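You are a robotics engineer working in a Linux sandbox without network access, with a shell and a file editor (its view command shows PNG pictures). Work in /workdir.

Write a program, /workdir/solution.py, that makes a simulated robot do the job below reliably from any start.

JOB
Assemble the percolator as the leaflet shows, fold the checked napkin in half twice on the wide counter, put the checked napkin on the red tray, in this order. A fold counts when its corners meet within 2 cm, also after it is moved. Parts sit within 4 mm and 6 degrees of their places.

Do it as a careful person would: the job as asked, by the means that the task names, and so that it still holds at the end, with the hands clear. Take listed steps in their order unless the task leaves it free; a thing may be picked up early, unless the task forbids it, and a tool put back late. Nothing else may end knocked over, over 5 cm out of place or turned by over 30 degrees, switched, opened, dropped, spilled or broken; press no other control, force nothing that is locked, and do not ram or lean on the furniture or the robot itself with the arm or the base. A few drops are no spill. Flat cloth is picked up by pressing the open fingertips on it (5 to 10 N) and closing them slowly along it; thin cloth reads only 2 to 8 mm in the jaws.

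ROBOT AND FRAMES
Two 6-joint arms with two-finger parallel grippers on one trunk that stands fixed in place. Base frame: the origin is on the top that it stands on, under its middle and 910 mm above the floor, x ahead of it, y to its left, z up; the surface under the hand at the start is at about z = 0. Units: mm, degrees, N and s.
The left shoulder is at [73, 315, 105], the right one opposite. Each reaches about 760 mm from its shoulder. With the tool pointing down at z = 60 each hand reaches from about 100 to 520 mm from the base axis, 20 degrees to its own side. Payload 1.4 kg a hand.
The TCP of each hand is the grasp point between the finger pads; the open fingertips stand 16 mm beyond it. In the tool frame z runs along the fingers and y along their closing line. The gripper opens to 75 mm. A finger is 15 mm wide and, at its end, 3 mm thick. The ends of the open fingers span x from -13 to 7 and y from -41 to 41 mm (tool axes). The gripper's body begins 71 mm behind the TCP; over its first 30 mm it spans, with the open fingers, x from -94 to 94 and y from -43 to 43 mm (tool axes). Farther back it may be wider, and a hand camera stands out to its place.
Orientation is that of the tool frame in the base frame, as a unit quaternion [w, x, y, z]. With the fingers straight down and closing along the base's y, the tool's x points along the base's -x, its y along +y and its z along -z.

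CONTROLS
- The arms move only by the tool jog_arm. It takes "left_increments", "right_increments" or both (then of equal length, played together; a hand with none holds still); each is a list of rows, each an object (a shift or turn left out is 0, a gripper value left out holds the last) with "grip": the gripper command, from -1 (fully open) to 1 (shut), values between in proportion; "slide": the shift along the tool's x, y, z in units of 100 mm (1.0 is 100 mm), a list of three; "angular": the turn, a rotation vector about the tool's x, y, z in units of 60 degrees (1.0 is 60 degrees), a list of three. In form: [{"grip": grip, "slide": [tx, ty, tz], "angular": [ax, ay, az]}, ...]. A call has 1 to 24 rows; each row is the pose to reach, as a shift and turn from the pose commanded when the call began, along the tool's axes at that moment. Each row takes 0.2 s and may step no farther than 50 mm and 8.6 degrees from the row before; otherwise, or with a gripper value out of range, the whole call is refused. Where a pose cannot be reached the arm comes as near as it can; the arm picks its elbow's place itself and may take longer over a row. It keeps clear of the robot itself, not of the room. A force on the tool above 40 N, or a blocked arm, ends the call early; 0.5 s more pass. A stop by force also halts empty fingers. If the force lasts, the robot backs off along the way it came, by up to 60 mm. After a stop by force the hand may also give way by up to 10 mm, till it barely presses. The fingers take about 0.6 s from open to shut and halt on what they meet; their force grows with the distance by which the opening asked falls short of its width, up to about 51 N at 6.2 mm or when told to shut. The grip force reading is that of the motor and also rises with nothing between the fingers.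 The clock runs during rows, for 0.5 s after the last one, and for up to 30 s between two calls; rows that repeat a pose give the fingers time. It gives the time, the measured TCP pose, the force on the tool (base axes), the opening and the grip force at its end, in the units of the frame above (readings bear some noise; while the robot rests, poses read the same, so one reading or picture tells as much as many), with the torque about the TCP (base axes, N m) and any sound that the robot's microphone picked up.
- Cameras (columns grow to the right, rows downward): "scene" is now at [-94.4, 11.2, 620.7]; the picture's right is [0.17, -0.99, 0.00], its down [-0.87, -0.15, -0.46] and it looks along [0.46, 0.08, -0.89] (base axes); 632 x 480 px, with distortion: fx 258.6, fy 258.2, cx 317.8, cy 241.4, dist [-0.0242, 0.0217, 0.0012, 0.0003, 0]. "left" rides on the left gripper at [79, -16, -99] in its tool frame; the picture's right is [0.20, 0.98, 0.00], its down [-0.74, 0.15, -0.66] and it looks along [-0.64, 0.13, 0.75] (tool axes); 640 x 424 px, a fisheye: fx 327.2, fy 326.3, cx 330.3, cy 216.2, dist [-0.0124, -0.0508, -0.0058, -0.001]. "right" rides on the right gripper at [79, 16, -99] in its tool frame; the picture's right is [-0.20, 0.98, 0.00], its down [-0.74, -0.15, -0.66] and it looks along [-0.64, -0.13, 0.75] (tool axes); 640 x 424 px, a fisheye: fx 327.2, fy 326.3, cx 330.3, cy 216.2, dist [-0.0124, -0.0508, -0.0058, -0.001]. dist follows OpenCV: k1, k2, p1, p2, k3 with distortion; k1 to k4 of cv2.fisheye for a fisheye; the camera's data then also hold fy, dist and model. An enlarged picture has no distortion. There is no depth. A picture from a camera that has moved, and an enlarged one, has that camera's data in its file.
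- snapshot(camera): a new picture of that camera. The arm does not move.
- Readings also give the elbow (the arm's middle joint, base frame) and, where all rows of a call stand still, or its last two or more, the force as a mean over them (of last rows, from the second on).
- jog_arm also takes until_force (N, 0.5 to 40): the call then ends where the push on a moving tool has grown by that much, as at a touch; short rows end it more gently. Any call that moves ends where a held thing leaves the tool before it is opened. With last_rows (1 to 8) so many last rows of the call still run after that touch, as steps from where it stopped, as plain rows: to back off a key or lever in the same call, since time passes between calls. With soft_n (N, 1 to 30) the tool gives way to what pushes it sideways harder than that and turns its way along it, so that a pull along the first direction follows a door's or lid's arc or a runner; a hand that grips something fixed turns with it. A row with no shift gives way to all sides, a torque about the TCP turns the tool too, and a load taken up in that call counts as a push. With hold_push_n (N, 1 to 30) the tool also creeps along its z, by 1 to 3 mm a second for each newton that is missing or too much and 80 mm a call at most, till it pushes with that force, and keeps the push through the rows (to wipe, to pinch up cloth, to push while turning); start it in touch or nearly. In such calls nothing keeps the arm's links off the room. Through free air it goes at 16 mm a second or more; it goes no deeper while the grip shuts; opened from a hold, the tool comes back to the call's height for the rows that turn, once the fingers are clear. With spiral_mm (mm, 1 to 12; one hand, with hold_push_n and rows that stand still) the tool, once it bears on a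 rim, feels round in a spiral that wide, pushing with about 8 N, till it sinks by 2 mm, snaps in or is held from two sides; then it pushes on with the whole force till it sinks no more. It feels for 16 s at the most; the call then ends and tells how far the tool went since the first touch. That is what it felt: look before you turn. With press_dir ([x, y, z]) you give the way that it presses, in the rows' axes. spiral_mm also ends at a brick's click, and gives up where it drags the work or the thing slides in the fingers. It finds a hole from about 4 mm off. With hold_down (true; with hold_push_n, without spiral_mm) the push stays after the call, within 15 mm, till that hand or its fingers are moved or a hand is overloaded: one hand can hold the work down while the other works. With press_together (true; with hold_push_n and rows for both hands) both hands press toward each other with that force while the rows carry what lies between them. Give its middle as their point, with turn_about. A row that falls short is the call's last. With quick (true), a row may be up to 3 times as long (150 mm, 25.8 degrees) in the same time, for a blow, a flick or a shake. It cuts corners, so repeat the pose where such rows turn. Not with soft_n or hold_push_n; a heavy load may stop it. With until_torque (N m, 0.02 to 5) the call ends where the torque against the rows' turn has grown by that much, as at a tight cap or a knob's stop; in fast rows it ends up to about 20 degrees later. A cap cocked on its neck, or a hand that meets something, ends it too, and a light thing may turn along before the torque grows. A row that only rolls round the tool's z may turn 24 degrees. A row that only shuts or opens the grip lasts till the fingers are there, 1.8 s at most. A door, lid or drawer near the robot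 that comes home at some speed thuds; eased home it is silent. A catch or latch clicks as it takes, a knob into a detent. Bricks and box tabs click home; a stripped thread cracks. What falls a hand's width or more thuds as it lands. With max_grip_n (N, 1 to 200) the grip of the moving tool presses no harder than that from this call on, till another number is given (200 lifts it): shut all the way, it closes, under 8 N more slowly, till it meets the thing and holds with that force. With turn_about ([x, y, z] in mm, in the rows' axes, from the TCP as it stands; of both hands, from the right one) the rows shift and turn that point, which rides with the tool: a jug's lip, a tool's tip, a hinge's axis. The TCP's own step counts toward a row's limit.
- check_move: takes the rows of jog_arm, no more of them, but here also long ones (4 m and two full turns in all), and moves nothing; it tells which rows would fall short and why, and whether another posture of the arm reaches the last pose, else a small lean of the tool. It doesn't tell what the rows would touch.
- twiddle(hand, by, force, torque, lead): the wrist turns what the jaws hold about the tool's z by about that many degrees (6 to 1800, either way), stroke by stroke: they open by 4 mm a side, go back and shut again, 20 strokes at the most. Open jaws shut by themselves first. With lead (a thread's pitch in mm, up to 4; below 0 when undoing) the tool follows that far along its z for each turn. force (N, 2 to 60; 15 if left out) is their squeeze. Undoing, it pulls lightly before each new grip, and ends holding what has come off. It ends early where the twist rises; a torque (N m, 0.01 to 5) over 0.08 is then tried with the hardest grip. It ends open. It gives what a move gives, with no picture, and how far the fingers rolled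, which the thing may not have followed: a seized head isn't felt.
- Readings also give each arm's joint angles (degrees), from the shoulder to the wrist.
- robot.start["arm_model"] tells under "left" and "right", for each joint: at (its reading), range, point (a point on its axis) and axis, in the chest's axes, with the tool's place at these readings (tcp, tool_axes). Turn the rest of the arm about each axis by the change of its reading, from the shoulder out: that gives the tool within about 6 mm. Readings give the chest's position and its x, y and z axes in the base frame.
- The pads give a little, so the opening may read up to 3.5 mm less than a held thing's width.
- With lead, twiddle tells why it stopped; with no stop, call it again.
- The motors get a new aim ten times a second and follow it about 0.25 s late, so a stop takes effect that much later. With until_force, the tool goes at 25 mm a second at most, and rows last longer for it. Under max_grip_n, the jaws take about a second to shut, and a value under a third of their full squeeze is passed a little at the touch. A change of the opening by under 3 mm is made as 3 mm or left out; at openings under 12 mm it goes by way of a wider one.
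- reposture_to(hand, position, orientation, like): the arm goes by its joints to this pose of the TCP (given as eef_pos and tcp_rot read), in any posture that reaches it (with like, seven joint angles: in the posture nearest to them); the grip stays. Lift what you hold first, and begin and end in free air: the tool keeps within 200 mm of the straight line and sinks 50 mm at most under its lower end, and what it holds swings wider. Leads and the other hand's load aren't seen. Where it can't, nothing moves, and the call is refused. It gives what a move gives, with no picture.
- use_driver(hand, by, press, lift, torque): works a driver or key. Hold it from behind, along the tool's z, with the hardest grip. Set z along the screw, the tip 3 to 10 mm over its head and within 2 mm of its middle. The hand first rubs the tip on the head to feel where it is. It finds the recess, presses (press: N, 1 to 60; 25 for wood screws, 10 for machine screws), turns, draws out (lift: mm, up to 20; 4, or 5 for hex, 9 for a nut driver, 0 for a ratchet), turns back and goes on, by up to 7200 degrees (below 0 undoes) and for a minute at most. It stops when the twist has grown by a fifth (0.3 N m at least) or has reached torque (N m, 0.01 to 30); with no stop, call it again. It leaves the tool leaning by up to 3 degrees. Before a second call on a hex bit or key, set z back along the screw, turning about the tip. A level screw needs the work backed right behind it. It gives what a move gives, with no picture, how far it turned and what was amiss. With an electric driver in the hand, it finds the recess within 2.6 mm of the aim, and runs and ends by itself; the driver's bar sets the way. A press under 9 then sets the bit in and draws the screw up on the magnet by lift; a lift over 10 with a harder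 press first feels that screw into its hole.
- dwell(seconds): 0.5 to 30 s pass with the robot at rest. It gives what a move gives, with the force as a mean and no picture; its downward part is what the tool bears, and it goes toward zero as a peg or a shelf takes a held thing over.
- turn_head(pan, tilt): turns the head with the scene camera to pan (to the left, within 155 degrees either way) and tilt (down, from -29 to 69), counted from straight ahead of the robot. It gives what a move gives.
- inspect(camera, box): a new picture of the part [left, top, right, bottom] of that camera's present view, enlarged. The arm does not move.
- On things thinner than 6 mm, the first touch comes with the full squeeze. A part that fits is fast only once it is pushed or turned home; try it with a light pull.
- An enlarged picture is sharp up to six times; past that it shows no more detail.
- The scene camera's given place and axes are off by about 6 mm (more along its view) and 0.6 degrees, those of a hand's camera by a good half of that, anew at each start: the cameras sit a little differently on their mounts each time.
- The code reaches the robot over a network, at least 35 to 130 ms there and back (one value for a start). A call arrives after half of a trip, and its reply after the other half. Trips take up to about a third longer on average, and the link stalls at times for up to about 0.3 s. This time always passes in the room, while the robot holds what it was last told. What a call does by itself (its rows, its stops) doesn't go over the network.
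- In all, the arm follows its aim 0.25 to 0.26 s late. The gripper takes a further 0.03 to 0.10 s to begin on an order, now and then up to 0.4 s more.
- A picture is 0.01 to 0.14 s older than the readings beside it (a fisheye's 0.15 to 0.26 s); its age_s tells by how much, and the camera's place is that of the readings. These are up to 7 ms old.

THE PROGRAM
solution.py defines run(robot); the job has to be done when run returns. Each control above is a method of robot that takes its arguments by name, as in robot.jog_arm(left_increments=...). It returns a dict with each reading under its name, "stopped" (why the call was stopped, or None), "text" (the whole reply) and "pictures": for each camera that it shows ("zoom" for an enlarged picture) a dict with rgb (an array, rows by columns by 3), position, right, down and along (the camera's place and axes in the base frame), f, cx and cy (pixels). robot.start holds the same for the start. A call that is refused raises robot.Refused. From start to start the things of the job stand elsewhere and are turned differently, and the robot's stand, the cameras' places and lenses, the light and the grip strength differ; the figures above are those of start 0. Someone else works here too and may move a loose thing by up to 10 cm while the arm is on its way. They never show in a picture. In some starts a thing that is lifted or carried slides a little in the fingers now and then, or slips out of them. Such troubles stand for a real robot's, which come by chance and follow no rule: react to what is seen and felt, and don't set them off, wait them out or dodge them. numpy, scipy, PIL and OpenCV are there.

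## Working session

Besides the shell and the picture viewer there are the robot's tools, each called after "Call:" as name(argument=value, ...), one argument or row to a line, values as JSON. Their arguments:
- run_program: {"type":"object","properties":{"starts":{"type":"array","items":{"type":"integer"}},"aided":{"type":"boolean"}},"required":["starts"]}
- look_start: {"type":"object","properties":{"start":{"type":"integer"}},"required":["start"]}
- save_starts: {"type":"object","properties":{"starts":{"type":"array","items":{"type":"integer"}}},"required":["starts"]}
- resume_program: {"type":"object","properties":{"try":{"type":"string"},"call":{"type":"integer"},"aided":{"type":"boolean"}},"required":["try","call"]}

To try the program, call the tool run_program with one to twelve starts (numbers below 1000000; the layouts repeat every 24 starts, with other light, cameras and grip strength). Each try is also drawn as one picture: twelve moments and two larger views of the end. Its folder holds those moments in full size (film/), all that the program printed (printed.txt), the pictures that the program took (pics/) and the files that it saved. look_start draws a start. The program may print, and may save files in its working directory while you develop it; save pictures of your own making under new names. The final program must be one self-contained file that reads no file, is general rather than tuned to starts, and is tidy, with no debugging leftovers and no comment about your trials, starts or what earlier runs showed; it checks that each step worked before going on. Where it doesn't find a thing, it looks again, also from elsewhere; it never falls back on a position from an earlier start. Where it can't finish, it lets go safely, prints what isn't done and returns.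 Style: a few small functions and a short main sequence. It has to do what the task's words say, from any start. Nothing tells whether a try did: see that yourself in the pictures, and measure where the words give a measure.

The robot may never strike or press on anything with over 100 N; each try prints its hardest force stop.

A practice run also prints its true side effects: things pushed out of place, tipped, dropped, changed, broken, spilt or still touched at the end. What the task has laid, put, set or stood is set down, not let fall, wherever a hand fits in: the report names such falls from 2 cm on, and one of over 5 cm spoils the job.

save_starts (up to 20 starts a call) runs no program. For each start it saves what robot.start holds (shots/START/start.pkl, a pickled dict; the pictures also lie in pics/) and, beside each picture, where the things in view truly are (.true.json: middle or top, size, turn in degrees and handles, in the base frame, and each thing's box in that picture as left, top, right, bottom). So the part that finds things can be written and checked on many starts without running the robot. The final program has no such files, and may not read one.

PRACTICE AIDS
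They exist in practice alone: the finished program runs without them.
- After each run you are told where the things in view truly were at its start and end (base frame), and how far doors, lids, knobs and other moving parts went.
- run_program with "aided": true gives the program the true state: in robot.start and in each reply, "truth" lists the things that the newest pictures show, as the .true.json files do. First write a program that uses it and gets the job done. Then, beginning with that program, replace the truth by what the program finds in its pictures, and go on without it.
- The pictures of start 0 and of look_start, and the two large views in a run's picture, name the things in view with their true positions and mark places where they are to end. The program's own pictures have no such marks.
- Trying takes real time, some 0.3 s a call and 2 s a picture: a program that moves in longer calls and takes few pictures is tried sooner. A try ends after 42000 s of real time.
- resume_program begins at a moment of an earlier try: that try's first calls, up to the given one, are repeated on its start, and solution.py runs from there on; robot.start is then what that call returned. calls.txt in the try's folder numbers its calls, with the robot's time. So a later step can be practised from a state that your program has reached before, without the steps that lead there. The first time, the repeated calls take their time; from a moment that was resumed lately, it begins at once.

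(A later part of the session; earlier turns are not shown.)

```bash
cd /workdir && cat dev/src/a_geometry.py dev/src/b_robot.py
```

```text
"""Assemble the percolator, fold the checked napkin twice and lay it on the red tray."""
import os, pickle  # dbg
import re
from collections import namedtuple
from contextlib import suppress

import cv2
import numpy as np
from scipy.ndimage import grey_erosion, uniform_filter1d
from scipy.spatial.transform import Rotation

UP = np.array([0.0, 0.0, 1.0])
FLAT = np.array([1.0, 1.0, 0.0])


class Trouble(Exception):
    """A step went wrong in a way that may be worth another attempt."""


def attempt(step, *arguments, tries):
    """Do a step, beginning it anew after trouble."""
    for left in reversed(range(tries)):
        try:
            return step(*arguments)
        except Trouble as trouble:
            say('TROUBLE', step.__name__, trouble)  # dbg
            if not left:
                raise
            print(f'Trying again: {trouble}')


QUIET = [0]  # dbg
def say(*a):  # dbg
    with np.printoptions(precision=1, suppress=True, linewidth=200), open('asm.txt' if QUIET[0] else 'out.txt', 'a') as f:  # dbg
        print(' '.join(' '.join(f'{x:.2f}' if isinstance(x, (float, np.floating)) else str(x) for x in a).split()), file=f)  # dbg
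# ---------------------------------------------------------------- geometry

def rigid(R=np.eye(3), p=(0, 0, 0)):
    T = np.eye(4)
    T[:3, :3], T[:3, 3] = R, p
    return T


def inv(T):
    return rigid(T[:3, :3].T, -T[:3, :3].T @ T[:3, 3])


def apply(T, points):
    return np.asarray(points, float) @ T[:3, :3].T + T[:3, 3]


def rotvec(v):
    return Rotation.from_rotvec(v).as_matrix()


def turn_of(R):
    return Rotation.from_matrix(R).as_rotvec()


def about_z(degrees):
    return rotvec(UP * np.radians(degrees))


def norm(v):
    return np.linalg.norm(v, axis=-1)


def unit(v):
    return np.asarray(v, float) / np.linalg.norm(v)


def heading(v):
    return np.degrees(np.arctan2(v[1], v[0]))


def towards(degrees):
    return about_z(degrees)[:, 0]


def at_height(p, z):
    return np.array([p[0], p[1], z], float)


def shift(T, d):
    return rigid(T[:3, :3], T[:3, 3] + d)


def gap(A, B):
    """Shift and turn (base axes) that lead from pose A to pose B."""
    return np.r_[B[:3, 3] - A[:3, 3], turn_of(B[:3, :3] @ A[:3, :3].T)]


def nudge(T, d):
    return rigid(rotvec(d[3:]) @ T[:3, :3], T[:3, 3] + d[:3])


def line(A, B, step):
    d = gap(A, B)
    n = int(norm(d[:3]) / step) + 1
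    return [nudge(A, d * (i + 1) / n) for i in range(n)]


def crossing(rays):
    """The point nearest to the rays, each given by two points."""
    across = [np.eye(3) - np.outer(unit(b - a), unit(b - a)) for a, b in rays]
    return np.linalg.solve(sum(across), sum(P @ a for P, (a, _) in zip(across, rays)))


def circle(centre, radius, n=24):
    a = np.linspace(0, 2 * np.pi, n, endpoint=False)
    return np.asarray(centre, float) + radius * np.c_[np.cos(a), np.sin(a), 0 * a]


def lattice(*axes):
    return np.array(np.meshgrid(*axes, indexing='ij'), float).reshape(len(axes), -1).T


def plane(lo, hi, z, res):
    x, y = np.meshgrid(np.arange(lo[0], hi[0], res), np.arange(lo[1], hi[1], res), indexing='ij')
    return np.dstack([x, y, 0 * x + z])


TIP = np.array([-3.0, 0.0, 16.0])  # between the fingertips, in the tool frame


def tips_at(p, yaw, lean=0):
    """Tool pose with the fingertips at p, pointing down but leaning towards yaw."""
    R = Rotation.from_euler('ZY', [yaw, 180 - lean], degrees=True).as_matrix()
    return rigid(R, np.asarray(p, float) - R @ TIP)


def tilted(T, way, degrees):
    """The tool pose T, turned about its fingertips so that it points more that way."""
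    R = rotvec(np.cross(way, UP) * np.radians(degrees)) @ T[:3, :3]
    return rigid(R, apply(T, TIP) - R @ TIP)


# ---------------------------------------------------------------- pictures

def sample(image, uv):
    """The image's values at the pixels uv; NaN outside it."""
    uv = np.asarray(uv, np.float32)
    return cv2.remap(image, uv[..., 0], uv[..., 1], cv2.INTER_LINEAR,
                     borderMode=cv2.BORDER_CONSTANT, borderValue=(np.nan,) * 4)


def blur(image, sigma):
    return cv2.GaussianBlur(image.astype(np.float32), (0, 0), sigma)


class View:
    """A picture with its camera, and a mask of what is hidden by the hand or its load."""

    def __init__(self, picture):
        self.rgb = picture['rgb'].astype(np.float32)
        self.hidden = np.zeros(self.rgb.shape[:2], np.uint8)
        self.f = np.array([picture['f'], picture.get('fy', picture['f'])])
        self.centre = np.array([picture['cx'], picture['cy']])
        self.model, self.k = picture.get('model'), picture.get('dist')
        axes = np.array([picture['right'], picture['down'], picture['along']]).T
        self.pose = rigid(Rotation.from_matrix(axes).as_matrix(), picture['position'])

    @property
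    def eye(self):
        return self.pose[:3, 3]

    def pixels(self, points):
        c, k = (np.asarray(points, float) - self.eye) @ self.pose[:3, :3], self.k
        if self.model == 'fisheye':
            r = np.hypot(c[..., 0], c[..., 1]) + 1e-9
            t = np.arctan2(r, c[..., 2])
            xy = c[..., :2] * (t * np.polyval([*k[::-1], 1], np.minimum(t, 1.3) ** 2) / r)[..., None]
        else:
            xy = c[..., :2] / np.maximum(c[..., 2:], 1e-3)
            if self.model == 'radial':
                r2 = np.sum(xy * xy, -1, keepdims=True)
                p = np.array([k[3], k[2]])
                xy = xy * (np.polyval([k[4], k[1], k[0], 1], r2) + 2 * (xy @ p)[..., None]) + p * r2
        return xy * self.f + self.centre

    def box(self, points):
        """The part of the picture that holds these points."""
        uv, size = self.pixels(points), np.array(self.rgb.shape[1::-1])
        lo = np.clip(uv.min(0), 0, size - 60)
        return [int(u) for u in (*lo, *np.clip(uv.max(0), lo + 60, size))]

    def hide(self, points):
        hull = cv2.convexHull(np.clip(self.pixels(points), -3000, 3000).astype(np.int32))
        cv2.fillConvexPoly(self.hidden, hull, 1)

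    def top_down(self, grid):
        """The colours at the points of a level grid; NaN where they aren't seen."""
        image = sample(np.where(self.hidden[..., None] > 0, np.float32('nan'), self.rgb), self.pixels(grid))
        d = grid - self.eye
        image[(-d[..., 2] < 0.25 * norm(d)) | (d @ self.pose[:3, 2] < 0.45 * norm(d))] = np.nan
        return image


# ---------------------------------------------------------------- the robot

JOINTS = [0, 1, 3, 4, 5, 6]  # the joints that move
DRIFT = np.diag(np.r_[np.full(6, np.radians(0.15)), 2, 2, 2] ** 2)
FINGER = np.array([(x, y, z) for z, xs, ys in ((17.5, (7, -9), (-1, 3.5)), (-45, (8, -60), (-1.5, 20)))
                   for x in xs for y in ys])
FINGER_OUTLINES = [  # (y, z) of the open fingers' edges as the left camera sees them against the tool's plane x = 0
    np.array([(-53.9, -23.2), (-46.9, -4.7), (-44.4, 10.3), (-42.4, 23.3), (-40.9, 24.1),
              (-39.4, 23.3), (-36.7, 10.3), (-34.9, -4.7), (-33.7, -23.2)]),
    np.array([(27, -23.2), (30.7, -4.7), (35, 11.5), (41, 22.8), (43.2, 24.8),
              (44.7, 23.5), (46.7, 11.5), (49.7, -4.7), (57, -21.2)])]
WRIST = np.array([-44, 0, -178])
HAND_BALLS = np.array([(-15, 22, -25, 24), (-15, -22, -25, 24), (-20, 34, -72, 26), (-20, -34, -72, 26),
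                       (-68, 32, -74, 26), (-68, -32, -74, 26), (-50, 0, -110, 42), (30, 0, -120, 15), (80, 0, -114, 32)], float)


def read_pose(reply, side):
    w, x, y, z = reply[side + '_tcp_rot']
    return rigid(Rotation.from_quat([x, y, z, w]).as_matrix(), reply[side + '_eef_pos'])


class Arm:
    """One arm. Its true pose is the read one with joint offsets and a shift that are learnt from pictures."""

    def __init__(self, rig, side):
        start = rig.robot.start
        model, chest = start['arm_model'][side], np.array(start['chest position'])
        self.rig, self.side, self.sign = rig, side, 1 if side == 'left' else -1
        self.zero, self.limits = np.radians(model['at'])[JOINTS], np.radians(model['range'])[JOINTS]
        self.points = np.array(model['point'])[JOINTS] + chest
        self.axes = np.array([unit(model['axis'][j]) for j in JOINTS])
        self.tool = rigid(Rotation.from_matrix(np.array(model['tool_axes']).T).as_matrix(), model['tcp'] + chest)
        self.base = self.points[0] * FLAT
        self.log = []  # dbg
        self.lens = View(start['pictures'][side])
        self.camera = inv(read_pose(start, side)) @ self.lens.pose
        self.offsets, self.bias, self.mount = np.zeros(6), np.zeros(3), np.zeros(3)
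        self.cov = np.diag(np.r_[np.radians([1.5, 2, 2, 4, 3, 4]), 8, 8, 3] ** 2)

    def chain(self, q):
        """The tool's pose, its Jacobian and the joints' places at the angles q."""
        T, axes, points = np.eye(4), [], []
        for axis, point, angle in zip(self.axes, self.points, q - self.zero):
            axes.append(T[:3, :3] @ axis)
            points.append(apply(T, point))
            R = rotvec(axis * angle)
            T = T @ rigid(R, point - R @ point)
        T = T @ self.tool
        return T, np.c_[np.cross(axes, T[:3, 3] - points), axes].T, np.array(points)

    def invert(self, T, q):
        weight = np.array([1, 1, 1, 200, 200, 200])
        for _ in range(40):
            now, J, _ = self.chain(q)
            e, J = gap(now, T) * weight, J * weight[:, None]
            if np.abs(e).max() < 0.05:
                break
            dq = np.linalg.solve(J.T @ J + 25 * np.eye(6), J.T @ e)
            q = q + dq * min(1, 0.4 / np.abs(dq).max())
        return q, np.abs(e).max() < 0.5

    def solve(self, T):
        """The joint readings for the true pose T, and the degrees they have to spare."""
        q, found = self.invert(shift(T, -self.bias), np.radians([self.bearing(T[:3, 3]), 25, 80, 70, 90, 0]))
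        q = q - self.offsets
        return q, np.degrees(min(*(q - self.limits[:, 0]), *(self.limits[:, 1] - q))) if found else -99

    def update(self, reply):
        self.read, self.width = read_pose(reply, self.side), reply[self.side + '_width']
        self.moment = np.array(reply[self.side + '_moment'])
        self.q = self.invert(self.read, np.radians(reply[self.side + '_joint angles'])[JOINTS])[0]

    @property
    def pose(self):
        return shift(self.chain(self.q + self.offsets)[0], self.bias)

    @property
    def tip(self):
        return apply(self.pose, TIP)

    def bearing(self, p):
        return heading(p - self.base)

    def raised(self, T, z):
        """The pose T with its tips at the height z, leaning outward by as much more as the joints need."""
        p = at_height(apply(T, TIP), z)
        for angle in np.arange(0, 90, 2):
            pose = tilted(shift(T, p - apply(T, TIP)), towards(self.bearing(p)), angle)
            if self.solve(pose)[1] > 3:
                return pose
        raise Trouble(f'the {self.side} hand cannot reach {np.round(p)}')

    def swing(self, goal):
        """A path to the goal that curves round the arm's base."""
        ends = [(self.bearing(T[:3, 3]), norm((T[:3, 3] - self.base)[:2]), T[2, 3]) for T in (self.pose, goal)]
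        first, last = (about_z(-end[0]) @ T[:3, :3] for end, T in zip(ends, (self.pose, goal)))
        turn = turn_of(last @ first.T)
        return [rigid(about_z(a) @ rotvec(turn * i / 4) @ first, self.base + r * towards(a) + UP * z)
                for i, (a, r, z) in enumerate(np.linspace(*ends, 5))][1:]

    def clearance(self, T, posts=()):
        """The room (mm) between the hand at T and its own arm or the posts (place, radius, top), and the hand as balls."""
        q, spare = self.solve(T)
        _, J, (_, shoulder, elbow, *wrist, _) = self.chain(q)
        balls = np.vstack([apply(T, HAND_BALLS[:, :3]), *wrist, apply(T, WRIST) + 60 * J[3:, 4]])
        radii = np.r_[HAND_BALLS[:, 3], 45, 42, 38]
        link = elbow - shoulder
        along = np.clip((balls - shoulder) @ link / (link @ link), 0, 1)
        room = [norm(balls - shoulder - along[:, None] * link) - 36, np.r_[999, 999, balls[2:, 2]]]
        for place, radius, top in (*posts, (self.base, 58, 150)):
            room.append(np.hypot(np.maximum(norm((balls - place)[:, :2]) - radius, 0), np.maximum(balls[:, 2] - top, 0)))
        return min(np.min(room - radii), 3 * spare) if spare > 2 else spare - 100, np.c_[balls, radii]

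    def sensitivity(self, p):
        """How the place and turn of the hand at the point p depend on the offsets and the shift."""
        T, J, _ = self.chain(self.q + self.offsets)
        J[:3] += np.cross(J[3:].T, p - T[:3, 3]).T
        return np.c_[J, np.eye(6, 3)]

    def learn(self, p, error, sigma):
        """Kalman update with the seen error of the hand's place and turn at the point p."""
        H, cov = self.sensitivity(p), self.cov + DRIFT
        gain = cov @ H.T @ np.linalg.inv(H @ cov @ H.T + np.diag(sigma) ** 2)
        step = gain @ error
        self.offsets, self.bias, self.cov = self.offsets + step[:6], self.bias + step[6:], cov - gain @ H @ cov

    def learn_height(self, p, z, sigma):
        self.learn(p, [0, 0, z - p[2], 0, 0, 0], [99, 99, sigma, 1, 1, 1])

    def look(self, points=None):
        """A picture of the hand's camera, enlarged on the points if there are any."""
        robot = self.rig.robot
        self.lens.pose = self.pose @ shift(self.camera, self.mount)
        if points is None:
            view = View(robot.snapshot(camera=self.side)['pictures'][self.side])
        else:
            view = View(robot.inspect(camera=self.side, box=self.lens.box(points))['pictures']['zoom'])
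        view.pose = self.pose @ shift(inv(self.read) @ view.pose, self.mount)
        for sign in (-1, 1):
            view.hide(apply(self.pose, (FINGER + [0, self.width / 2, 0]) * [1, sign, 1]))
        return view

    def find_mount(self):
        """Work out where the camera sits from where it shows the fully open fingers."""
        view, mirror = self.look(), np.array([1, self.sign, 1])
        grid = np.roll(plane((-75, -45), (75, 40), 0, 0.25), 1, -1) * mirror
        image = np.sqrt(np.nan_to_num(sample(view.rgb, view.pixels(apply(self.pose, grid)))))
        gy, gz = np.gradient(cv2.GaussianBlur(image, (0, 0), 1.5), axis=(0, 1))
        eye, rows, values = apply(inv(self.pose), view.eye), [], []
        for outline in FINGER_OUTLINES:
            score = 0
            for a, b in zip(outline, outline[1:]):
                t = unit(b - a)
                edge = np.sqrt(norm(gy * t[1] - gz * t[0])) - 0.5 * np.sqrt(norm(gy * t[0] + gz * t[1]))
                for i, j in np.round((np.linspace(a, b, 10)[1:-1] + [75, 45]) * 4).astype(int):
                    score = score + edge[i - 48:i + 49, j - 48:j + 49]
            seen = np.array(np.unravel_index(cv2.GaussianBlur(score, (0, 0), 1).argmax(), score.shape)) / 4 - 12
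            ray = unit(np.r_[0, outline[4] + seen] * mirror - eye)
            rows.append(np.eye(3) - np.outer(ray, ray))
            values.append(rows[-1] @ (np.r_[0, outline[4]] * mirror - eye))
        A, b = np.vstack(rows), np.concatenate(values)
        move = np.linalg.solve(A.T @ A + 0.0025 * np.eye(3), A.T @ b)
        say('mount', self.side, move, np.abs(A @ move - b).max())  # dbg
        if np.abs(A @ move - b).max() > 0.8:
            return False
        self.mount = self.mount + move
        return True


class Rig:
    """Both arms and the scene camera."""

    def __init__(self, robot):
        self.robot, self.clicked, self.on_cloth = robot, False, False
        self.arms = self.left, self.right = Arm(self, 'left'), Arm(self, 'right')
        self.lens = View(robot.start['pictures']['scene'])
        for arm in self.arms:
            arm.update(robot.start)

    def jog(self, rows, **options):
        """Play the rows, and tell whether all of them ran. Cloth that springs off the pads merely ends the call."""
        try:
            reply = self.robot.jog_arm(**{arm.side + '_increments': r for arm, r in rows.items()}, **options)
        except self.robot.Refused as refusal:
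            say('REFUSED', str(refusal)[:200])  # dbg
            raise Trouble(str(refusal))
        for arm in self.arms:
            arm.update(reply)
        self.clicked |= bool(re.search('^heard.*(snap|click)', reply['text'], re.MULTILINE))
        notes = [l[:230] for l in reply['text'].split('\n') if 'reach' in l or 'leant' in l or l.startswith('heard')]  # dbg
        if reply['stopped'] or notes: say('NOTE', str(reply['stopped'])[:130], notes)  # dbg
        if reply['stopped'] and not (self.on_cloth and 'left the tool' in reply['stopped']):
            raise Trouble(reply['stopped'])
        return not reply['stopped']

    def go(self, paths, step=40, turn=8, width=None, **options):
        """Lead the arms together through their true poses, by at most `step` mm and `turn` degrees a row."""
        arms = list(paths)
        origin = now = [arm.read for arm in arms]
        rows, stages = [], list(zip(*(path if isinstance(path, list) else [path] for path in paths.values())))
        for goals in stages:
            gaps = np.array([gap(T, arm.chain(arm.solve(goal)[0])[0]) for arm, T, goal in zip(arms, now, goals)])
            n = int(max(*norm(gaps[:, :3]) / step, *np.degrees(norm(gaps[:, 3:])) / turn)) + 1
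            rows += [[nudge(T, d * (i + 1) / n) for T, d in zip(now, gaps)] for i in range(n)]
            now = rows[-1]
        while rows:
            batch = {arm: [jog_row(inv(origin[k]) @ row[k], width) for row in rows[:24]] for k, arm in enumerate(arms)}
            if self.jog(batch, **options):
                origin, rows = rows[:24][-1], rows[24:]
            else:
                passed = np.argmin([norm(gap(arms[0].pose, goals[0])) for goals in stages])
                return self.go(dict(zip(arms, map(list, zip(*stages[passed:])))), step, turn, width, **options)

    def settle(self, goals, tolerance=1.5, **options):
        """Go to the goals, and make up for what the soft joints fall short by."""
        self.go(goals, **options)
        for _ in range(2):
            short = {arm: T for arm, T in goals.items()
                     if norm(gap(arm.pose, T) * [1, 1, 1, 100, 100, 100]) > tolerance}
            if short:
                self.go(short)

    def jaws(self, arm, *widths):
        self.jog({arm: [jog_row(np.eye(4), width) for width in widths]})

    def push(self, arm, force, rows, **options):
        """Press straight down with that force for so many rows."""
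        self.jog({arm: [jog_row(np.eye(4), None)] * rows}, hold_push_n=force, press_dir=downward(arm), **options)

    def level(self, arms, force):
        """Rock the open, pressing hands till the fingertips of each bear about alike."""
        for arm in list(arms) * 8:
            axis = unit(np.cross(arm.pose[:3, 1], UP))
            excess = arm.moment @ axis / max(force * arm.width / 2000, 0.2)
            if abs(excess) > 0.4:
                arm.log.append(round(100 * arm.moment @ axis))  # dbg
                goal = tilted(arm.pose, np.cross(UP, axis), np.clip(excess * abs(excess), -0.6, 0.6))
                self.jog({arm: [jog_row(inv(arm.pose) @ goal, None)] * 2},
                         hold_push_n=force, press_dir=downward(arm), hold_down=True)

    def touch(self, arm, z, force=3, rows=5, **options):
        """Lower the fingertips on to a surface at the height z, and learn the hand's height from it."""
        self.push(arm, force, rows, **options)
        corners = apply(arm.pose, lattice((-8, 6), (-arm.width / 2, arm.width / 2), [16]))
        say('  touch', arm.side, corners[:, 2].min() - z)  # dbg
        arm.learn_height(corners[corners[:, 2].argmin()], z, 0.3)

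    def rise(self, arm, z):
        """Take the hand straight up to the height z, leaning it as far as that needs."""
        if arm.tip[2] < z:
            self.go({arm: [arm.raised(arm.pose, h) for h in np.linspace(arm.tip[2], z, 4)[1:]]}, step=25)

    def withdraw(self):
        """Lower any cloth that is held, let go, and take the hands up."""
        holding = [arm for arm in self.arms if self.on_cloth and 0.5 < arm.width < 12 and arm.tip[2] > 20]
        with suppress(Trouble):
            self.go({arm: arm.raised(arm.pose, 18) for arm in holding}, step=10)
        for arm in self.arms:
            with suppress(Trouble):
                if arm.width < 30:
                    self.jaws(arm, *[arm.width + 15] * 2)
            attempt(self.rise, arm, 200, tries=3)

    def park(self):
        """Hold the hands high, out of the scene camera's way."""
        goals = {arm: tips_at(arm.base + [280, 0, 375], 0, 70) for arm in self.arms}
        self.go({arm: arm.swing(T) for arm, T in goals.items() if norm(gap(arm.pose, T)[:3]) > 30}, step=45)

    def scene(self, xs, ys, zs=(0,)):
        """An enlarged picture of the scene camera that holds this region."""
        return View(self.robot.inspect(camera='scene', box=self.lens.box(lattice(xs, ys, zs)))['pictures']['zoom'])


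def downward(*arms):
    """The way down in the tools' axes."""
    return unit(-sum(arm.pose[2, :3] for arm in arms)).tolist()


def jog_row(T, width):
    row = {'slide': (T[:3, 3] / 100).tolist(), 'angular': (np.degrees(turn_of(T[:3, :3])) / 60).tolist()}
    if width is not None:
        row['grip'] = float(1 - 2 * width / 75)
    return row
```

```bash
cd /workdir && cat dev/src/e_cloth_vision.py dev/src/g_delivery.py dev/src/z_main.py; cat dev/build.py; cat dev/m_k40.py
```

```text
# ---------------------------------------------------------------- seeing the napkin

Layers = namedtuple('Layers', 'grid shown cloth counter checks')


def disk(radius):
    return cv2.getStructuringElement(cv2.MORPH_ELLIPSE, (2 * round(radius) + 1,) * 2)


def layers(view, grid):
    """On a level grid: where anything shows, the checked cloth and the green counter, and the checks' contrast."""
    res = grid[1, 0, 0] - grid[0, 0, 0]
    image = view.top_down(grid)
    seen = np.isfinite(image).all(-1)
    r, g, b = np.moveaxis(np.nan_to_num(image) + 4, -1, 0)
    glare, yellow = np.clip((g - 120) / 80, 0, 1), (g - b) / (g + b)
    counter = (r < (0.75 + 0.2 * glare) * g) & (b < 1.1 * g) & seen
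    dots = (yellow > 0.2 - 0.09 * glare ** 2) & (r > 0.9 * g) & (r < 1.8 * g) & (g > 50) & seen
    level = blur(g * dots, 20 / res) / (blur(dots, 20 / res) + 1e-6)
    cloth = (cv2.dilate(dots.astype(np.uint8), disk(12 / res)) > 0) & ~counter & (g > 0.7 * level) & (b < 1.2 * g)
    share = blur(cloth, 12 / res) + 1e-6
    checks = (yellow - blur(yellow * cloth, 12 / res) / share) * cloth
    return Layers(grid, seen, cloth, counter, checks / np.sqrt(blur(checks ** 2, 12 / res) / share + 1e-3))


COUNTER = plane((60, -540), (660, 100), 1, 2)


def overview(rig, grid):
    """The layers as the scene camera shows them, with the hands out of its way."""
    rig.park()
    view = rig.scene(grid[[0, -1], 0, 0], grid[0, [0, -1], 1])
    cv2.imwrite(f's{rig.robot.n:03d}_look.jpg', cv2.resize(view.rgb[..., ::-1].astype(np.uint8), (632, 480)))  # dbg
    return layers(view, grid)


def calibrate(arm, reference, sigma=0.5):
    """Match the hand camera's picture of the napkin to the scene camera's, and learn the arm's errors from it."""
    view, move = arm.look(), np.zeros(6)
    start, H = view.pose, arm.sensitivity(view.eye)
    prior = np.linalg.inv(H @ (arm.cov + DRIFT) @ H.T + np.diag([1, 1, 1, .005, .005, .005]) ** 2)
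    for scale in np.repeat((7, 4, 2, 1), 5):
        seen, rays = layers(view, reference.grid), reference.grid - view.eye
        known, both = (seen.cloth | seen.counter) & (reference.cloth | reference.counter), seen.cloth & reference.cloth
        terms = [(3 * seen.cloth, 3 * reference.cloth, known), (seen.checks, reference.checks, both)]
        A, b = prior.copy(), -prior @ move
        for mine, theirs, mask in terms[:2 if scale <= 2 else 1]:
            mine, theirs = (blur(image * mask, scale) / (blur(mask, scale) + 1e-3) for image in (mine, theirs))
            (gx, gy), error, d = np.array(np.gradient((mine + theirs) / 2, 2))[:, mask], (mine - theirs)[mask], rays[mask]
            slope = np.c_[gx, gy, -(gx * d[:, 0] + gy * d[:, 1]) / d[:, 2]]
            J = np.c_[slope, np.cross(d, slope)]
            weighted = J.T * 0.5 / scale ** 2 / ((norm(d) / 200) ** 2 + 0.5) / (1 + (error / 0.7) ** 2)
            A, b = A + weighted @ J, b + weighted @ error
        move = move + np.linalg.solve(A, b)
        view.pose = nudge(start, move)
    match = np.corrcoef(seen.checks[both], reference.checks[both])[0, 1] if both.sum() > 200 else 0
    fits = match > 0.65 or match > 0.25 and np.mean((seen.cloth == reference.cloth)[known]) > 0.9
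    if not fits or match < .6: say('cal', arm.side[0], (move * [1, 1, 1, 57, 57, 57]).round(), match, np.mean((seen.cloth == reference.cloth)[known]))  # dbg
    if fits:
        arm.learn(start[:3, 3], move, np.array([1, 1, 1, .01, .01, .01]) * sigma)
    return fits


def warm_up(rig):
    """Learn the left arm's errors from two looks at the napkin."""
    arm = rig.left
    for hand in rig.arms:
        rig.rise(hand, 200)
    reference = overview(rig, COUNTER)
    poses = [tips_at(p, arm.bearing(p) + roll, 10) for p, roll in (([300, -60, 0], 15), ([330, -20, 0], -15))]
    rig.go({arm: arm.swing(arm.raised(poses[0], 260))}, width=75)
    for T in poses:
        rig.go({arm: arm.raised(T, 170)})
        if not arm.mount.any():
            arm.find_mount()
        calibrate(arm, reference)
    rig.rise(arm, 250)


def silhouette(seen, share=1.0):
    """The points on the rim of the largest piece of cloth, and of those that have at least that share of its area."""
    mask = cv2.morphologyEx(seen.cloth.astype(np.uint8), cv2.MORPH_OPEN, disk(1))
    rims = cv2.findContours(mask, cv2.RETR_EXTERNAL, cv2.CHAIN_APPROX_NONE)[0]
    largest = max(map(cv2.contourArea, rims), default=0)
    if largest < 800:
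        raise Trouble('the napkin is not in sight')
    rim = np.vstack([rim for rim in rims if cv2.contourArea(rim) >= share * largest])
    return seen.grid[rim[:, 0, 1], rim[:, 0, 0]] * FLAT


def outermost(rim, way):
    """The corner of the rim that points that way."""
    reach = rim @ way
    return rim[reach > reach.max() - 2].mean(0) + 2 * way


def corners_of(rim):
    """The near left, near right, far right and far left corner of an oblong rim; a hidden one is where its sides meet."""
    points = rim[:, :2].astype(np.float32)
    box = cv2.boxPoints(cv2.minAreaRect(points))
    yaw, sides = (heading(box[1] - box[0]) + 45) % 90 - 45, []
    for angle in (90, 180, 270, 0, 90):
        reach = rim @ towards(yaw + angle)
        dx, dy, x, y = cv2.fitLine(points[reach > reach.max() - 25], cv2.DIST_WELSCH, 3, 0.01, 0.01)[:, 0]
        sides.append(np.array([[x, y, 0], [x + dx, y + dy, 0]]))
    ways = [towards(yaw + angle) for angle in (135, 225, 315, 45)]
    pairs = [(outermost(rim, way), crossing(sides[i:i + 2])) for i, way in enumerate(ways)]
    return np.array([met if (met - shown) @ way > 11 else shown for (shown, met), way in zip(pairs, ways)])


def stands_free(seen, corner, way):
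    """Whether the counter shows beyond the corner, so that it is not where something hides the cloth."""
    near = norm(seen.grid - corner - way * 4) < 10
    return np.mean(seen.counter[near]) > 0.5 and np.mean((seen.counter | seen.cloth)[near]) > 0.85


def corner_seen(arm, near, way, within):
    """Where the hand's camera shows the corner that is expected near that place, and at its height."""
    seen = layers(arm.look(), plane(near - 70, near + 70, near[2] + 1, 0.5))
    corner = outermost(silhouette(seen, 0.1), way) + UP * near[2]
    if norm(corner - near) > within or np.mean((seen.shown & ~seen.cloth)[norm(seen.grid - corner - way * 4) < 8]) < 0.5:
        raise Trouble('the napkin is not where it was seen')
    return corner


MAST = np.array([40.0, 0.0, 0.0])


def obstacles(rig):
    """Posts (place, radius, top) that stand for the pot, its knob, handle and spout, the mast, the microwave and its handle."""
    pot, view = find_pot(rig, LID)
    ways = circle([0, 0, 0], 1, 72)
    ring = view.top_down(np.array([pot + r * ways + UP * z for r, z in ((55, 100), (65, 100), (75, 95), (75, 80))])) + 4
    black = (ring.max(-1) < 0.6 * np.nanmedian(ring.max(-1))) & (ring[..., 0] > 0.5 * ring[..., 1])
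    handle = ways[np.argmax(black.mean(0) + 0.2 * ways @ unit(pot - view.eye))]
    grid = plane((200, -700), (600, -350), 0, 2)
    red, green, _ = np.moveaxis(np.nan_to_num(rig.scene((200, 600), (-700, -350)).top_down(grid)), -1, 0)
    level = np.log(blur(np.maximum(green - red, 0), 1) + 8)
    front = grid[0, 3 + np.clip(level[:, 6:] - level[:, :-6], 0, 1).mean(0).argmax(), 1]
    return [(pot, 44, 118), (pot, 10, 150), (pot + 65 * handle, 15, 110), (pot - 50 * handle, 10, 118),
            (MAST, 30, 600), (np.array([330, front - 5000, 0]), 5000, 300), (np.array([295, front - 20, 0]), 70, 300)]


# ---------------------------------------------------------------- the way to the tray

HALF = 90  # half the side of the twice folded napkin
TOW = 108  # from its middle to where it is towed
POSES = np.stack(np.meshgrid(np.arange(100, 500, 10), np.arange(-300, 300, 10), np.arange(-30, 140, 6), indexing='ij'), -1)
STEPS = lattice(*[(-1, 0, 1)] * 3).astype(int)


def tightness(room):
    return 1 + (np.maximum(25 - room, 0) / 8) ** 2


def towed(poses, goal, share):
    """Where the napkin gets to from these poses (x, y, heading) on that share of a straight tow by its closed corner."""
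    diagonal = np.exp(1j * np.radians(poses[..., 2] + 45))
    grip = poses[..., 0] + 1j * poses[..., 1] + TOW * diagonal
    way = np.exp(1j * np.angle(complex(*goal[:2]) - grip))
    length = share * (np.abs(complex(*goal[:2]) - grip) + TOW)
    skew = np.angle(diagonal / way)
    turn = 2 * np.arctan(np.tan(skew / 2) * np.exp(-length / 145)) - skew
    middle = grip + way * length - TOW * diagonal * np.exp(1j * turn)
    return np.stack([middle.real, middle.imag, poses[..., 2] + np.degrees(turn)], -1)


def tow_cost(poses, tray, posts, base):
    """How bad it is to tow the napkin from these poses on to the tray."""
    path = np.array([towed(poses, tray[:3, 3], share) for share in np.linspace(0, 1, 10)])
    change, cramped = path[-1] - poses, 0
    for angle in np.radians([poses[..., 2] + 30, poses[..., 2] + 60]):
        finger = poses * FLAT + 115 * np.stack([np.cos(angle), np.sin(angle), 0 * angle], -1)
        cramped += np.maximum(185 - norm(finger - base), 0) + np.maximum(22 - off_tray(tray, finger), 0)
    effort = np.mean(tightness(oblong_room(path, (HALF, HALF), posts) + 10), 0)
    return effort * norm(change * FLAT) / 5 + (change[..., 2] / 8) ** 2 + (change[..., 2] / 18) ** 4 + 5 * cramped


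def plan_lane(pose, tray, posts, base):
    """The poses (x, y, heading) through which the napkin slides to where it is best towed on to the tray."""
    square = lattice(*[np.linspace(-TRAY_HALF, TRAY_HALF, 9)] * 2, [0])
    rim = [(p, -10, 0) for p in apply(tray, square[np.abs(square).max(1) == TRAY_HALF])]
    costs, stop = tightness(oblong_room(POSES, (HALF, HALF), posts + rim)), tow_cost(POSES, tray, posts, base)
    to_go, lengths = stop, 0.5 * norm(STEPS)
    for _ in range(90):
        to_go = np.minimum(stop, costs + grey_erosion(to_go, structure=-lengths.reshape(3, 3, 3), mode='nearest'))
    index, path = np.unravel_index(norm(POSES - pose).argmin(), stop.shape), [pose]
    while to_go[index] < stop[index] - 4 * (len(path) == 1):
        options = np.clip(index + STEPS, 0, np.array(stop.shape) - 1)
        index = tuple(options[np.argmin(to_go[tuple(options.T)] + lengths)])
        path.append(POSES[index])
    return uniform_filter1d(np.array(path + path[-1:] * 2, float), 5, axis=0, mode='nearest') if path[1:] else []


class Delivery:
    """Takes the folded napkin to the tray. It stays lying all the way, as its layers would slip if it hung."""

    def __init__(self, napkin):
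        self.rig, self.napkin = napkin.rig, napkin
        self.heading, self.tray = 0, None  # the way that the second crease faces

    def follow(self, path):
        """Find the napkin after a move through these poses, and which of its sides is the second crease."""
        poses = np.array([self.pose, *path])[::-1]
        self.napkin.look(poses[0] * FLAT)
        distances = norm(poses * FLAT - self.napkin.middle)
        expected = poses[np.argmax(distances < distances.min() + 30), 2]
        self.heading = expected + (heading(self.napkin.forward) - expected + 45) % 90 - 45

    @property
    def pose(self):
        return at_height(self.napkin.middle, self.heading)

    @property
    def tip(self):
        """The place of the closed corner, which stands about 10 mm high."""
        shown, eye = outermost(self.napkin.rim, towards(self.heading + 45)), self.rig.lens.eye
        return shown + (eye - shown) * FLAT * 10 / eye[2]

    def motions(self, poses):
        """The motions that take the napkin from where it lies to these poses (x, y, heading)."""
        return [motion(self.napkin.middle, change * FLAT, change[2]) for change in poses - self.pose]

    def stage(self):
        """Slide the napkin round the pot, till it lies before the tray."""
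        rig, napkin = self.rig, self.napkin
        posts = napkin.barriers
        for _ in range(10):
            pose = self.pose
            path = plan_lane(pose, self.tray, posts, rig.left.base)
            if len(path) < 5:
                return
            arm = rig.right if pose[1] < -120 else rig.left
            reach = np.maximum(norm((path - pose) * FLAT) / 170, (path[:, 1] + 170) / 100 * (arm is rig.right))
            path = path[np.maximum.accumulate(reach) < 1]
            say('lane', pose.round(), path[-1].round(), oblong_room(path, (HALF, HALF), posts).min())  # dbg
            napkin.slide(arm, napkin.middle, self.motions(path))
            self.follow(path)
        raise Trouble('the napkin does not get to the tray')

    def tow(self):
        """Squeeze the tip of the closed corner, where all layers hang together, and draw the napkin over the tray's rim."""
        rig, napkin, arm, way = self.rig, self.napkin, self.rig.left, towards(self.heading + 45)
        tip = at_height(self.tip, TRAY_FLOOR * (off_tray(self.tray, self.tip) < 0))
        path = [towed(self.pose, self.tray[:3, 3], share) for share in np.linspace(0.1, 1, 10)]
        motions = self.motions(path)
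        keep(rig)  # dbg
        napkin.approach(arm, tip - way * 13, heading(way) + np.array([0, 180]), [shift(M, UP * 30) for M in motions[::3]], 54, 3)
        close(arm, 'g')  # dbg
        with suppress(Trouble):
            rows = [jog_row(np.eye(4), width) for width in range(52, 12, -4)]
            rig.jog({arm: rows}, hold_push_n=1, press_dir=downward(arm))
        rig.jaws(arm, 0, 0, 0)
        say('squeezed', arm.width); close(arm, 'g')  # dbg
        if arm.width < 1:
            raise Trouble('the fingers catch no cloth')
        held = arm.pose
        rig.go({arm: shift(held, UP * 40)}, step=10)
        rig.go({arm: [arm.raised(M @ held, 32) for M in motions]}, step=8)
        rig.go({arm: arm.raised(motions[-1] @ held, TRAY_FLOOR + 8)}, step=8)
        close(arm, 'g')  # dbg
        rig.jaws(arm, 20, 40, 54)
        rig.rise(arm, 200)
        self.follow(path)

    def tidy(self):
        """Slide the napkin clear of the tray's rim."""
        napkin = self.napkin
        for _ in range(3):
            say('tidy', off_tray(self.tray, napkin.rim).max())  # dbg
            if off_tray(self.tray, napkin.rim).max() < -9:
                return
            goal = at_height(self.tray[:3, 3], self.heading + (heading(self.tray[:3, 0]) - self.heading + 45) % 90 - 45)
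            path = np.linspace(self.pose, goal, 6)[1:]
            napkin.slide(self.rig.left, at_height(napkin.middle, TRAY_FLOOR), self.motions(path))
            self.follow(path)

    def run(self):
        napkin = self.napkin
        napkin.survey(napkin.middle)
        self.follow([])
        pic(napkin, 'z'); keep(self.rig)  # dbg
        self.tray = find_tray(self.rig.scene((110, 620), (90, 640), (0, 20)))
        if off_tray(self.tray, self.tip) > -35:
            self.stage()
        if off_tray(self.tray, napkin.middle) > -60:
            self.tow()
        self.tidy()
        pic(napkin, 'y')  # dbg
        if napkin.folds < 2 or off_tray(self.tray, napkin.rim).max() > 0:
            raise Trouble('the napkin does not lie folded on the tray')


# ---------------------------------------------------------------- the job

def run(robot):
    rig = Rig(robot)
    rig = resume(robot) if robot.start['t'] > 1 else Rig(Log(robot))  # dbg
    assembly, napkin = Assembly(rig), Napkin(rig)
    folding, delivery = Folding(napkin), Delivery(napkin)
    steps = [('assemble the percolator', assembly.run),
             ('fold the napkin', lambda: attempt(folding.fold, 1, tries=4)),
             ('fold it again', lambda: attempt(folding.fold, 2, tries=4)),
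             ('put it on the tray', lambda: attempt(delivery.run, tries=5))]
    steps = steps[robot.start['t'] > 1:]  # dbg
    try:
        while steps:
            steps[0][1]()
            steps.pop(0)
    except Trouble as trouble:
        QUIET[0] = 0; say('FAILED', trouble, *LOG)  # dbg
        print(f'Stopping, as {trouble}. Not done: {", ".join(name for name, _ in steps)}.')
        for way_out in (assembly.put_back, rig.withdraw, rig.park):
            with suppress(Trouble):
                way_out()
import sys,glob,re
final='--final' in sys.argv; extra=[a for a in sys.argv[1:] if a.endswith('.py')]
files=sorted(glob.glob('/workdir/dev/src/[a-y]_*.py'))+([] if final else ['/workdir/dev/m_lib.py'])+(extra or ['/workdir/dev/src/z_main.py'])
s=''.join(open(f).read() for f in files)
if final: s=''.join(l for l in s.splitlines(True) if not l.rstrip().endswith('# dbg'))
open('/workdir/solution.py','w').write(s); compile(s,'solution.py','exec'); print(len(s.splitlines()),'lines')

import dis,builtins,types
g={}; exec(compile(s,'solution.py','exec'),g)
def walk(c):
    for i in dis.get_instructions(c):
        if i.opname=='LOAD_GLOBAL' and i.argval not in g and not hasattr(builtins,i.argval): print('UNDEFINED',i.argval,c.co_name); globals()['bad']=1
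    for k in c.co_consts:
        if isinstance(k,types.CodeType): walk(k)
bad=0; walk(compile(s,'solution.py','exec')); sys.exit(bad)


def run(robot):
    global LID
    if robot.start['t'] > 1: rig = resume(robot); napkin = Napkin(rig)
    else: rig, napkin = setup(robot)
    LID = POT
    rig.on_cloth = True; F = Folding(napkin)
    try:
        attempt(F.fold, 1, tries=3); attempt(F.fold, 2, tries=1); pic(napkin, 'z')
        keep(rig)
    except Trouble as t: say('FAILED', t)
```

```bash
cd /workdir && cat dev/m_lib.py; cat dev/tags.py 2>/dev/null || cat tags.py; ls runs/169_start158 runs/169_start205 runs/169_start171 | tr '\n' ' '
```

```text
def nap(rig):
    t = [t for t in rig.robot.truth if t['name'] == 'checked napkin']
    return (np.array(t[0]['own_corners']), {k: v for k, v in t[0].items() if k not in ('name', 'own_corners', 'box')}) if t else (None, None)
def start_no(): return int(os.getcwd().split('start')[-1].split('_')[0])
def variant(): return start_no() // 24
def shot(rig, tag, full=False):
    v = rig.scene((110, 600), (-460, 60)); C, t = nap(rig)
    if tag != 'x': cv2.imwrite(f's{rig.robot.n:03d}_{tag}.jpg', cv2.resize(v.rgb[..., ::-1].astype(np.uint8), (632, 480)))
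    if C is not None and tag == 'look': say(tag, str(C.astype(int).tolist()).replace(' ', ''), norm(C - np.roll(C, -1, 0)).round(), norm(C[:2] - C[2:]).round(), 'z', t['top_z'], '#', rig.robot.n)
    return v
def hand(arm, tag):
    cv2.imwrite(f's{arm.rig.robot.n:03d}_{tag}.jpg', arm.look().rgb[..., ::-1].astype(np.uint8))
def keep(rig, *more):
    pickle.dump(([(a.offsets, a.bias, a.mount, a.cov) for a in rig.arms], dict(rig.robot.start)), open(f'/workdir/dev/cal_{start_no()}.pkl', 'wb'))
    if more: pickle.dump(more[1:], open(f'/workdir/dev/{more[0]}_{start_no()}.pkl', 'wb'))
    pickle.dump(([(a.offsets, a.bias, a.mount, a.cov) for a in rig.arms], more), open(f'/workdir/dev/st/{start_no()}_{rig.robot.t:.1f}.pkl', 'wb'))
def resume(robot):
    cal, start = pickle.load(open(f'/workdir/dev/cal_{start_no()}.pkl', 'rb')); log = Log(robot); now = log.start; log.start = start; rig = Rig(log)
    import glob; fs = glob.glob(f'/workdir/dev/st/{start_no()}_*.pkl'); off = lambda f: abs(float(f[:-4].split('_')[-1]) - now['t'])
    if fs and off(min(fs, key=off)) < 1.5: cal, rig.more = pickle.load(open(min(fs, key=off), 'rb')); say('resumed with stored state')
    for a, c in zip(rig.arms, cal): a.offsets, a.bias, a.mount, a.cov = c; a.update(now)
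    return rig
def close(arm, tag):
    v = arm.look(apply(arm.pose, lattice((-30, 50), (-60, 60), (-10, 20)))); cv2.imwrite(f's{arm.rig.robot.n:03d}_{tag}.jpg', cv2.resize(v.rgb[..., ::-1].astype(np.uint8), (632, 480)))
def run_no(): return int(os.path.basename(os.getcwd().split('_start')[0]))
def report(N):
    C, t = nap(N.rig)
    if C is None: say('look', N.middle[:2].round(), N.sides.round(), '#', N.rig.robot.n); return
    D = norm(C[:, None] - C); f = N.forward; rel = (C - C.mean(0)) @ np.c_[f, np.cross(UP, f)]
    say('look', N.middle[:2].round(), round(heading(f)), N.sides.round(), 'gaps', *[round(d) for d in D[np.triu_indices(4, 1)] if d < 200], str(rel.round().astype(int).tolist()).replace(' ', '') if D.max() < 200 else str(np.round((C[np.argsort(C[:, 2])[::-1]][[0]] * 0 + C[[2, 3] if D[1, 2] < 200 else [1, 3]] - C[[1, 0] if D[1, 2] < 200 else [0, 2]]) @ np.c_[f, np.cross(UP, f)]).astype(int).tolist()).replace(' ', '') * int(np.sort(D[0])[1] < 200), 'z', round(t['top_z']), '#', N.rig.robot.n)
    return C
def setup(robot):
    global LID
    rig = Rig(Log(robot)); warm_up(rig); napkin = Napkin(rig); napkin.look()
    LID, keepit = POT, LID; napkin.posts = obstacles(rig); LID = keepit
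    return rig, napkin
def quiet(f, *a):
    QUIET[0] = 1
    try: return f(*a)
    finally: QUIET[0] = 0
def tent(N):
    rig = N.rig; [hand(a, 't') for a in rig.arms]; C = nap(rig)[0]
    if C is None or N.C is None: return
    second = N.sides[1] < 250; pairs = [(rig.right, 3, 2), (rig.right, 0, 1)] if second else [(rig.right, 1, 2), (rig.left, 0, 3)]
    say('tent', *[f'{norm(C[j] - a.tip):.0f}-{norm(C[i] - a.tip):.0f}' for a, i, j in pairs], 'z', *[round(a.tip[2]) for a in rig.arms], '#', rig.robot.n)
def laid(N):
    rig = N.rig; close(rig.right, 'q'); C = nap(rig)[0]
    if C is not None and N.sides[1] < 250: say('laid', C.mean(0)[:2].round(), str((C - C.mean(0))[:, :2].round().astype(int).tolist()).replace(' ', ''), *[a.tip.round() for a in rig.arms])
def hung(N):
    rig = N.rig
    if N.sides[1] > 250: return
    hand(rig.right, 'h'); C = nap(rig)[0]
    if C is not None: say('hung', str((C - rig.right.tip).round().astype(int).tolist()).replace(' ', ''), round(rig.left.tip[2]))
def posts(rig):
    global LID
    if start_no() in (3, 29, 42): return obstacles(rig)
    LID, keepit = POT, LID; p = obstacles(rig); LID = keepit; return p

def rel(N, tag, *pts):
    rig = N.rig; C = nap(rig)[0]
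    if C is None or N.C is None: return
    f = N.forward; M = np.c_[-f, np.cross(UP, f), UP]
    say(tag, str(((C[[0, 3, 1, 2]] - N.C[0]) @ M).round().astype(int).tolist()).replace(' ', ''), *[((p - N.corners[2]) @ M).round().astype(int) for p in pts], '#', rig.robot.n)
FIRST = {}
def lengths(N, lying, f):
    rig = N.rig; m = np.mean(list(lying.values()), 0) + f * 85; v = rig.scene(m[0] + np.array([-130, 130]), m[1] + np.array([-150, 150]))
    cv2.imwrite(f's{rig.robot.n:03d}_l.jpg', cv2.resize(v.rgb[..., ::-1].astype(np.uint8), (632, 480)))
    N.rim = silhouette(layers(v, plane(m - 150, m + 150, 1, 1))); left = np.cross(UP, f)
    say('len', *[round((N.edge(m + left * a.sign * 50, f) - p) @ f) for a, p in lying.items()], round((N.edge(m, f) - N.edge(m, -f)) @ f))
LOG = []

def ints(v): return str(np.round(v).astype(int).tolist()).replace(' ', '')
def mapped(N): return nap(N.rig)[0] + FIRST['map']
def in_tool(N):
    FIRST['tool'] = apply(inv(N.rig.right.pose), mapped(N)[[0, 3]]); return FIRST['tool']
def track(N, p):
    rig = N.rig
    for arm in rig.arms:
        v = arm.look(); im = np.ascontiguousarray(v.rgb[..., ::-1].astype(np.uint8))
        cv2.circle(im, tuple(int(u) for u in v.pixels(p)), 4, (0, 0, 255), -1)
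        cv2.imwrite(f's{rig.robot.n:03d}_{arm.side[0].upper()}.jpg', im)
    if rig.robot.truth:
        C = mapped(N); say('trk', ints(rig.right.tip), 'D', ints(apply(inv(rig.right.pose), C[0])), 'N', ints(C[2][:2]), 'err', ints((p - C[2])[:2]))
def lengths(N, p):
    rig = N.rig; f = N.forward; left = np.cross(UP, f); m = p + f * 85 + left * 80; v = rig.scene(m[0] + np.array([-130, 130]), m[1] + np.array([-150, 150]))
    cv2.imwrite(f's{rig.robot.n:03d}_l.jpg', cv2.resize(v.rgb[..., ::-1].astype(np.uint8), (632, 480)))
    rim = silhouette(layers(v, plane(m - 150, m + 150, 1, 1)), 0.1) - p
    say('len', *[round(max(rim[np.abs(rim @ left - y) < 22] @ f, default=0)) for y in (22, 80, 140)])

def warp(F, v, crease, ex):
    f = F.forward; l = np.cross(UP, f); N = F.corner; u = np.arange(230, -30, -1.); w = np.arange(215, -45, -1.); arm = F.rig.right
    im = np.ascontiguousarray(np.nan_to_num(v.top_down(N + u[:, None, None] * f + w[None, :, None] * l + UP * 2))[..., ::-1].astype(np.uint8))
    for p in (N, *[c for c in crease if np.isfinite(c).all()]): cv2.circle(im, (int(215 - (p - N) @ l), int(230 - (p - N) @ f)), 3, (0, 0, 255), -1)
    t = f'{heading(f) - heading(F.folding.napkin.forward):+.0f}@{N[0]:.0f}:{(arm.tip - N) @ f:.0f},{(arm.tip - N) @ l:.0f}' + (f'={ex[0]:.0f},{ex[1]:.0f}' if arm.tip[2] < 40 else ''); cv2.putText(im, t, (2, 250), 0, .55, (255, 255, 255), 1)
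    LOG.append(t)
    cv2.imwrite(f's{F.rig.robot.n:03d}_{"R" if arm.tip[2] < 40 else "L"}.jpg', im)
def pic(napkin, tag): m = napkin.middle; cv2.imwrite(f's999_{tag}.jpg', cv2.resize(napkin.rig.scene(m[0] + np.array([-130, 130]), m[1] + np.array([-150, 150])).rgb[..., ::-1].astype(np.uint8), (632, 480)))
def where(rig, f, tag, arm=None):
    if len(tag) == 1: hand(arm or rig.right, tag)
    else: rig.right.look()
    C = nap(rig)[0]
    if C is None: return
    M = np.c_[-f, np.cross(UP, f), UP]; R = (C[[0, 3, 1]] - C[2]) @ M; FIRST.setdefault('N', C[2])
    say(' ', tag, ints(R[0]), ints(R[1]), ints(R[2, :2]), 'N', ints(((C[2] - FIRST['N']) @ M)[:2]))
def gathered(N, stage):
    rig = N.rig; f = N.forward; [hand(a, 'u') for a in rig.arms[:1]]; C = nap(rig)[0]
    if C is None or N.C is None: return
    if stage == 0: FIRST['g'] = []
    FIRST['g'].append((C, [a.tip for a in rig.arms], [np.degrees(np.arcsin(a.pose[2, 1] * np.sign(a.pose[:3, 1] @ f))) for a in rig.arms]))
    if stage == 2:
        G = FIRST['g']; C0, t0, _ = G[0]; l = np.cross(UP, f)
        for k, a in enumerate(rig.arms):
            ids = sorted(np.argsort(-a.sign * (C0 @ l))[:2], key=lambda i: C0[i] @ f); mid = N.corners[[0, 3] if k == 0 else [1, 2]].mean(0)
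            say('gath', a.side[0], f'e{(t0[k] - mid) @ f:.1f} t{G[0][2][k]:.1f}', *[f'{(C[ids[0]] - C0[ids[0]]) @ f:.0f},{(t[k] - t0[k]) @ f:.0f},{(C[ids[1]] - C0[ids[1]]) @ f:.0f}/{(t[k] - t0[k]) @ l * a.sign:.0f}' for C, t, s in G[1:]], 'asym', round((C[ids] - C0[ids]).sum(0) @ f - 2 * (a.tip - mid) @ f))
import cv2,numpy as np,sys,glob
# tags.py "a b c:0 c:1" size dirs
tags=sys.argv[1].split(); S=int(sys.argv[2]); rows=[]
def g(im): return (255*(im/max(np.percentile(im,99),1)).clip(0,1)**.75).astype(np.uint8)
for d in sys.argv[3:]:
    ims=[]
    for t in tags:
        t,_,i=t.partition(':')
        try: im=cv2.imread(sorted(glob.glob(f'{d}/s*_{t}.jpg'))[int(i or -1)])
        except: im=np.zeros((480,632,3),np.uint8)
        im=im if im.shape[0]==260 else im[60:400,130:498] if t=='look' else im[60:440,110:522] if im.shape[0]==480 else im[:,90:550]
        ims.append(cv2.resize(g(im),(S,S*12//13),interpolation=cv2.INTER_AREA))
    r=np.hstack(ims); cv2.putText(r,d[5:],(2,14),0,.5,(0,255,255),1)
    n=-(-len(tags)*S//1950); k=-(-len(tags)//n); r=np.hstack([r,np.zeros((r.shape[0],(k*n-len(tags))*S,3),np.uint8)]); rows+=np.split(r,n,1)
cv2.imwrite('pics/m.png',np.vstack(rows))
runs/169_start158: calls.txt f001_pot.jpg f002_pot.jpg f003_pot.jpg f004_pot.jpg film film.png out.txt pics printed.txt s004_look.jpg s013_look.jpg s016_look.jpg s075_look.jpg s086_u.jpg s089_u.jpg s098_u.jpg s100_u.jpg s104_u.jpg s110_u.jpg s119_look.jpg s161_look.jpg s171_u.jpg s185_u.jpg s189_u.jpg s191_u.jpg s195_u.jpg s201_u.jpg s210_look.jpg solution.py  runs/169_start171: calls.txt f001_pot.jpg f002_pot.jpg f003_pot.jpg film film.png out.txt pics printed.txt s004_look.jpg s013_look.jpg s016_look.jpg s029_u.jpg s035_u.jpg s038_u.jpg s040_u.jpg s044_u.jpg s050_u.jpg s061_e.jpg s064_look.jpg s065_look.jpg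 s117_look.jpg s132_a.jpg s134_b.jpg s139_c.jpg s161_A.jpg s163_B.jpg s168_C.jpg s185_A.jpg s187_B.jpg s192_C.jpg solution.py  runs/169_start205: calls.txt f001_pot.jpg f002_pot.jpg f003_pot.jpg f004_pot.jpg f005_pot.jpg film film.png out.txt pics printed.txt s004_look.jpg s013_look.jpg s016_look.jpg s029_u.jpg s040_u.jpg s044_u.jpg s046_u.jpg s050_u.jpg s056_u.jpg s065_look.jpg s077_u.jpg s081_u.jpg s085_u.jpg s087_u.jpg s091_u.jpg s097_u.jpg s106_look.jpg s145_look.jpg s155_u.jpg s164_u.jpg s166_u.jpg s168_u.jpg s172_u.jpg s178_u.jpg s188_e.jpg s191_look.jpg s192_look.jpg s227_look.jpg solution.py 
```

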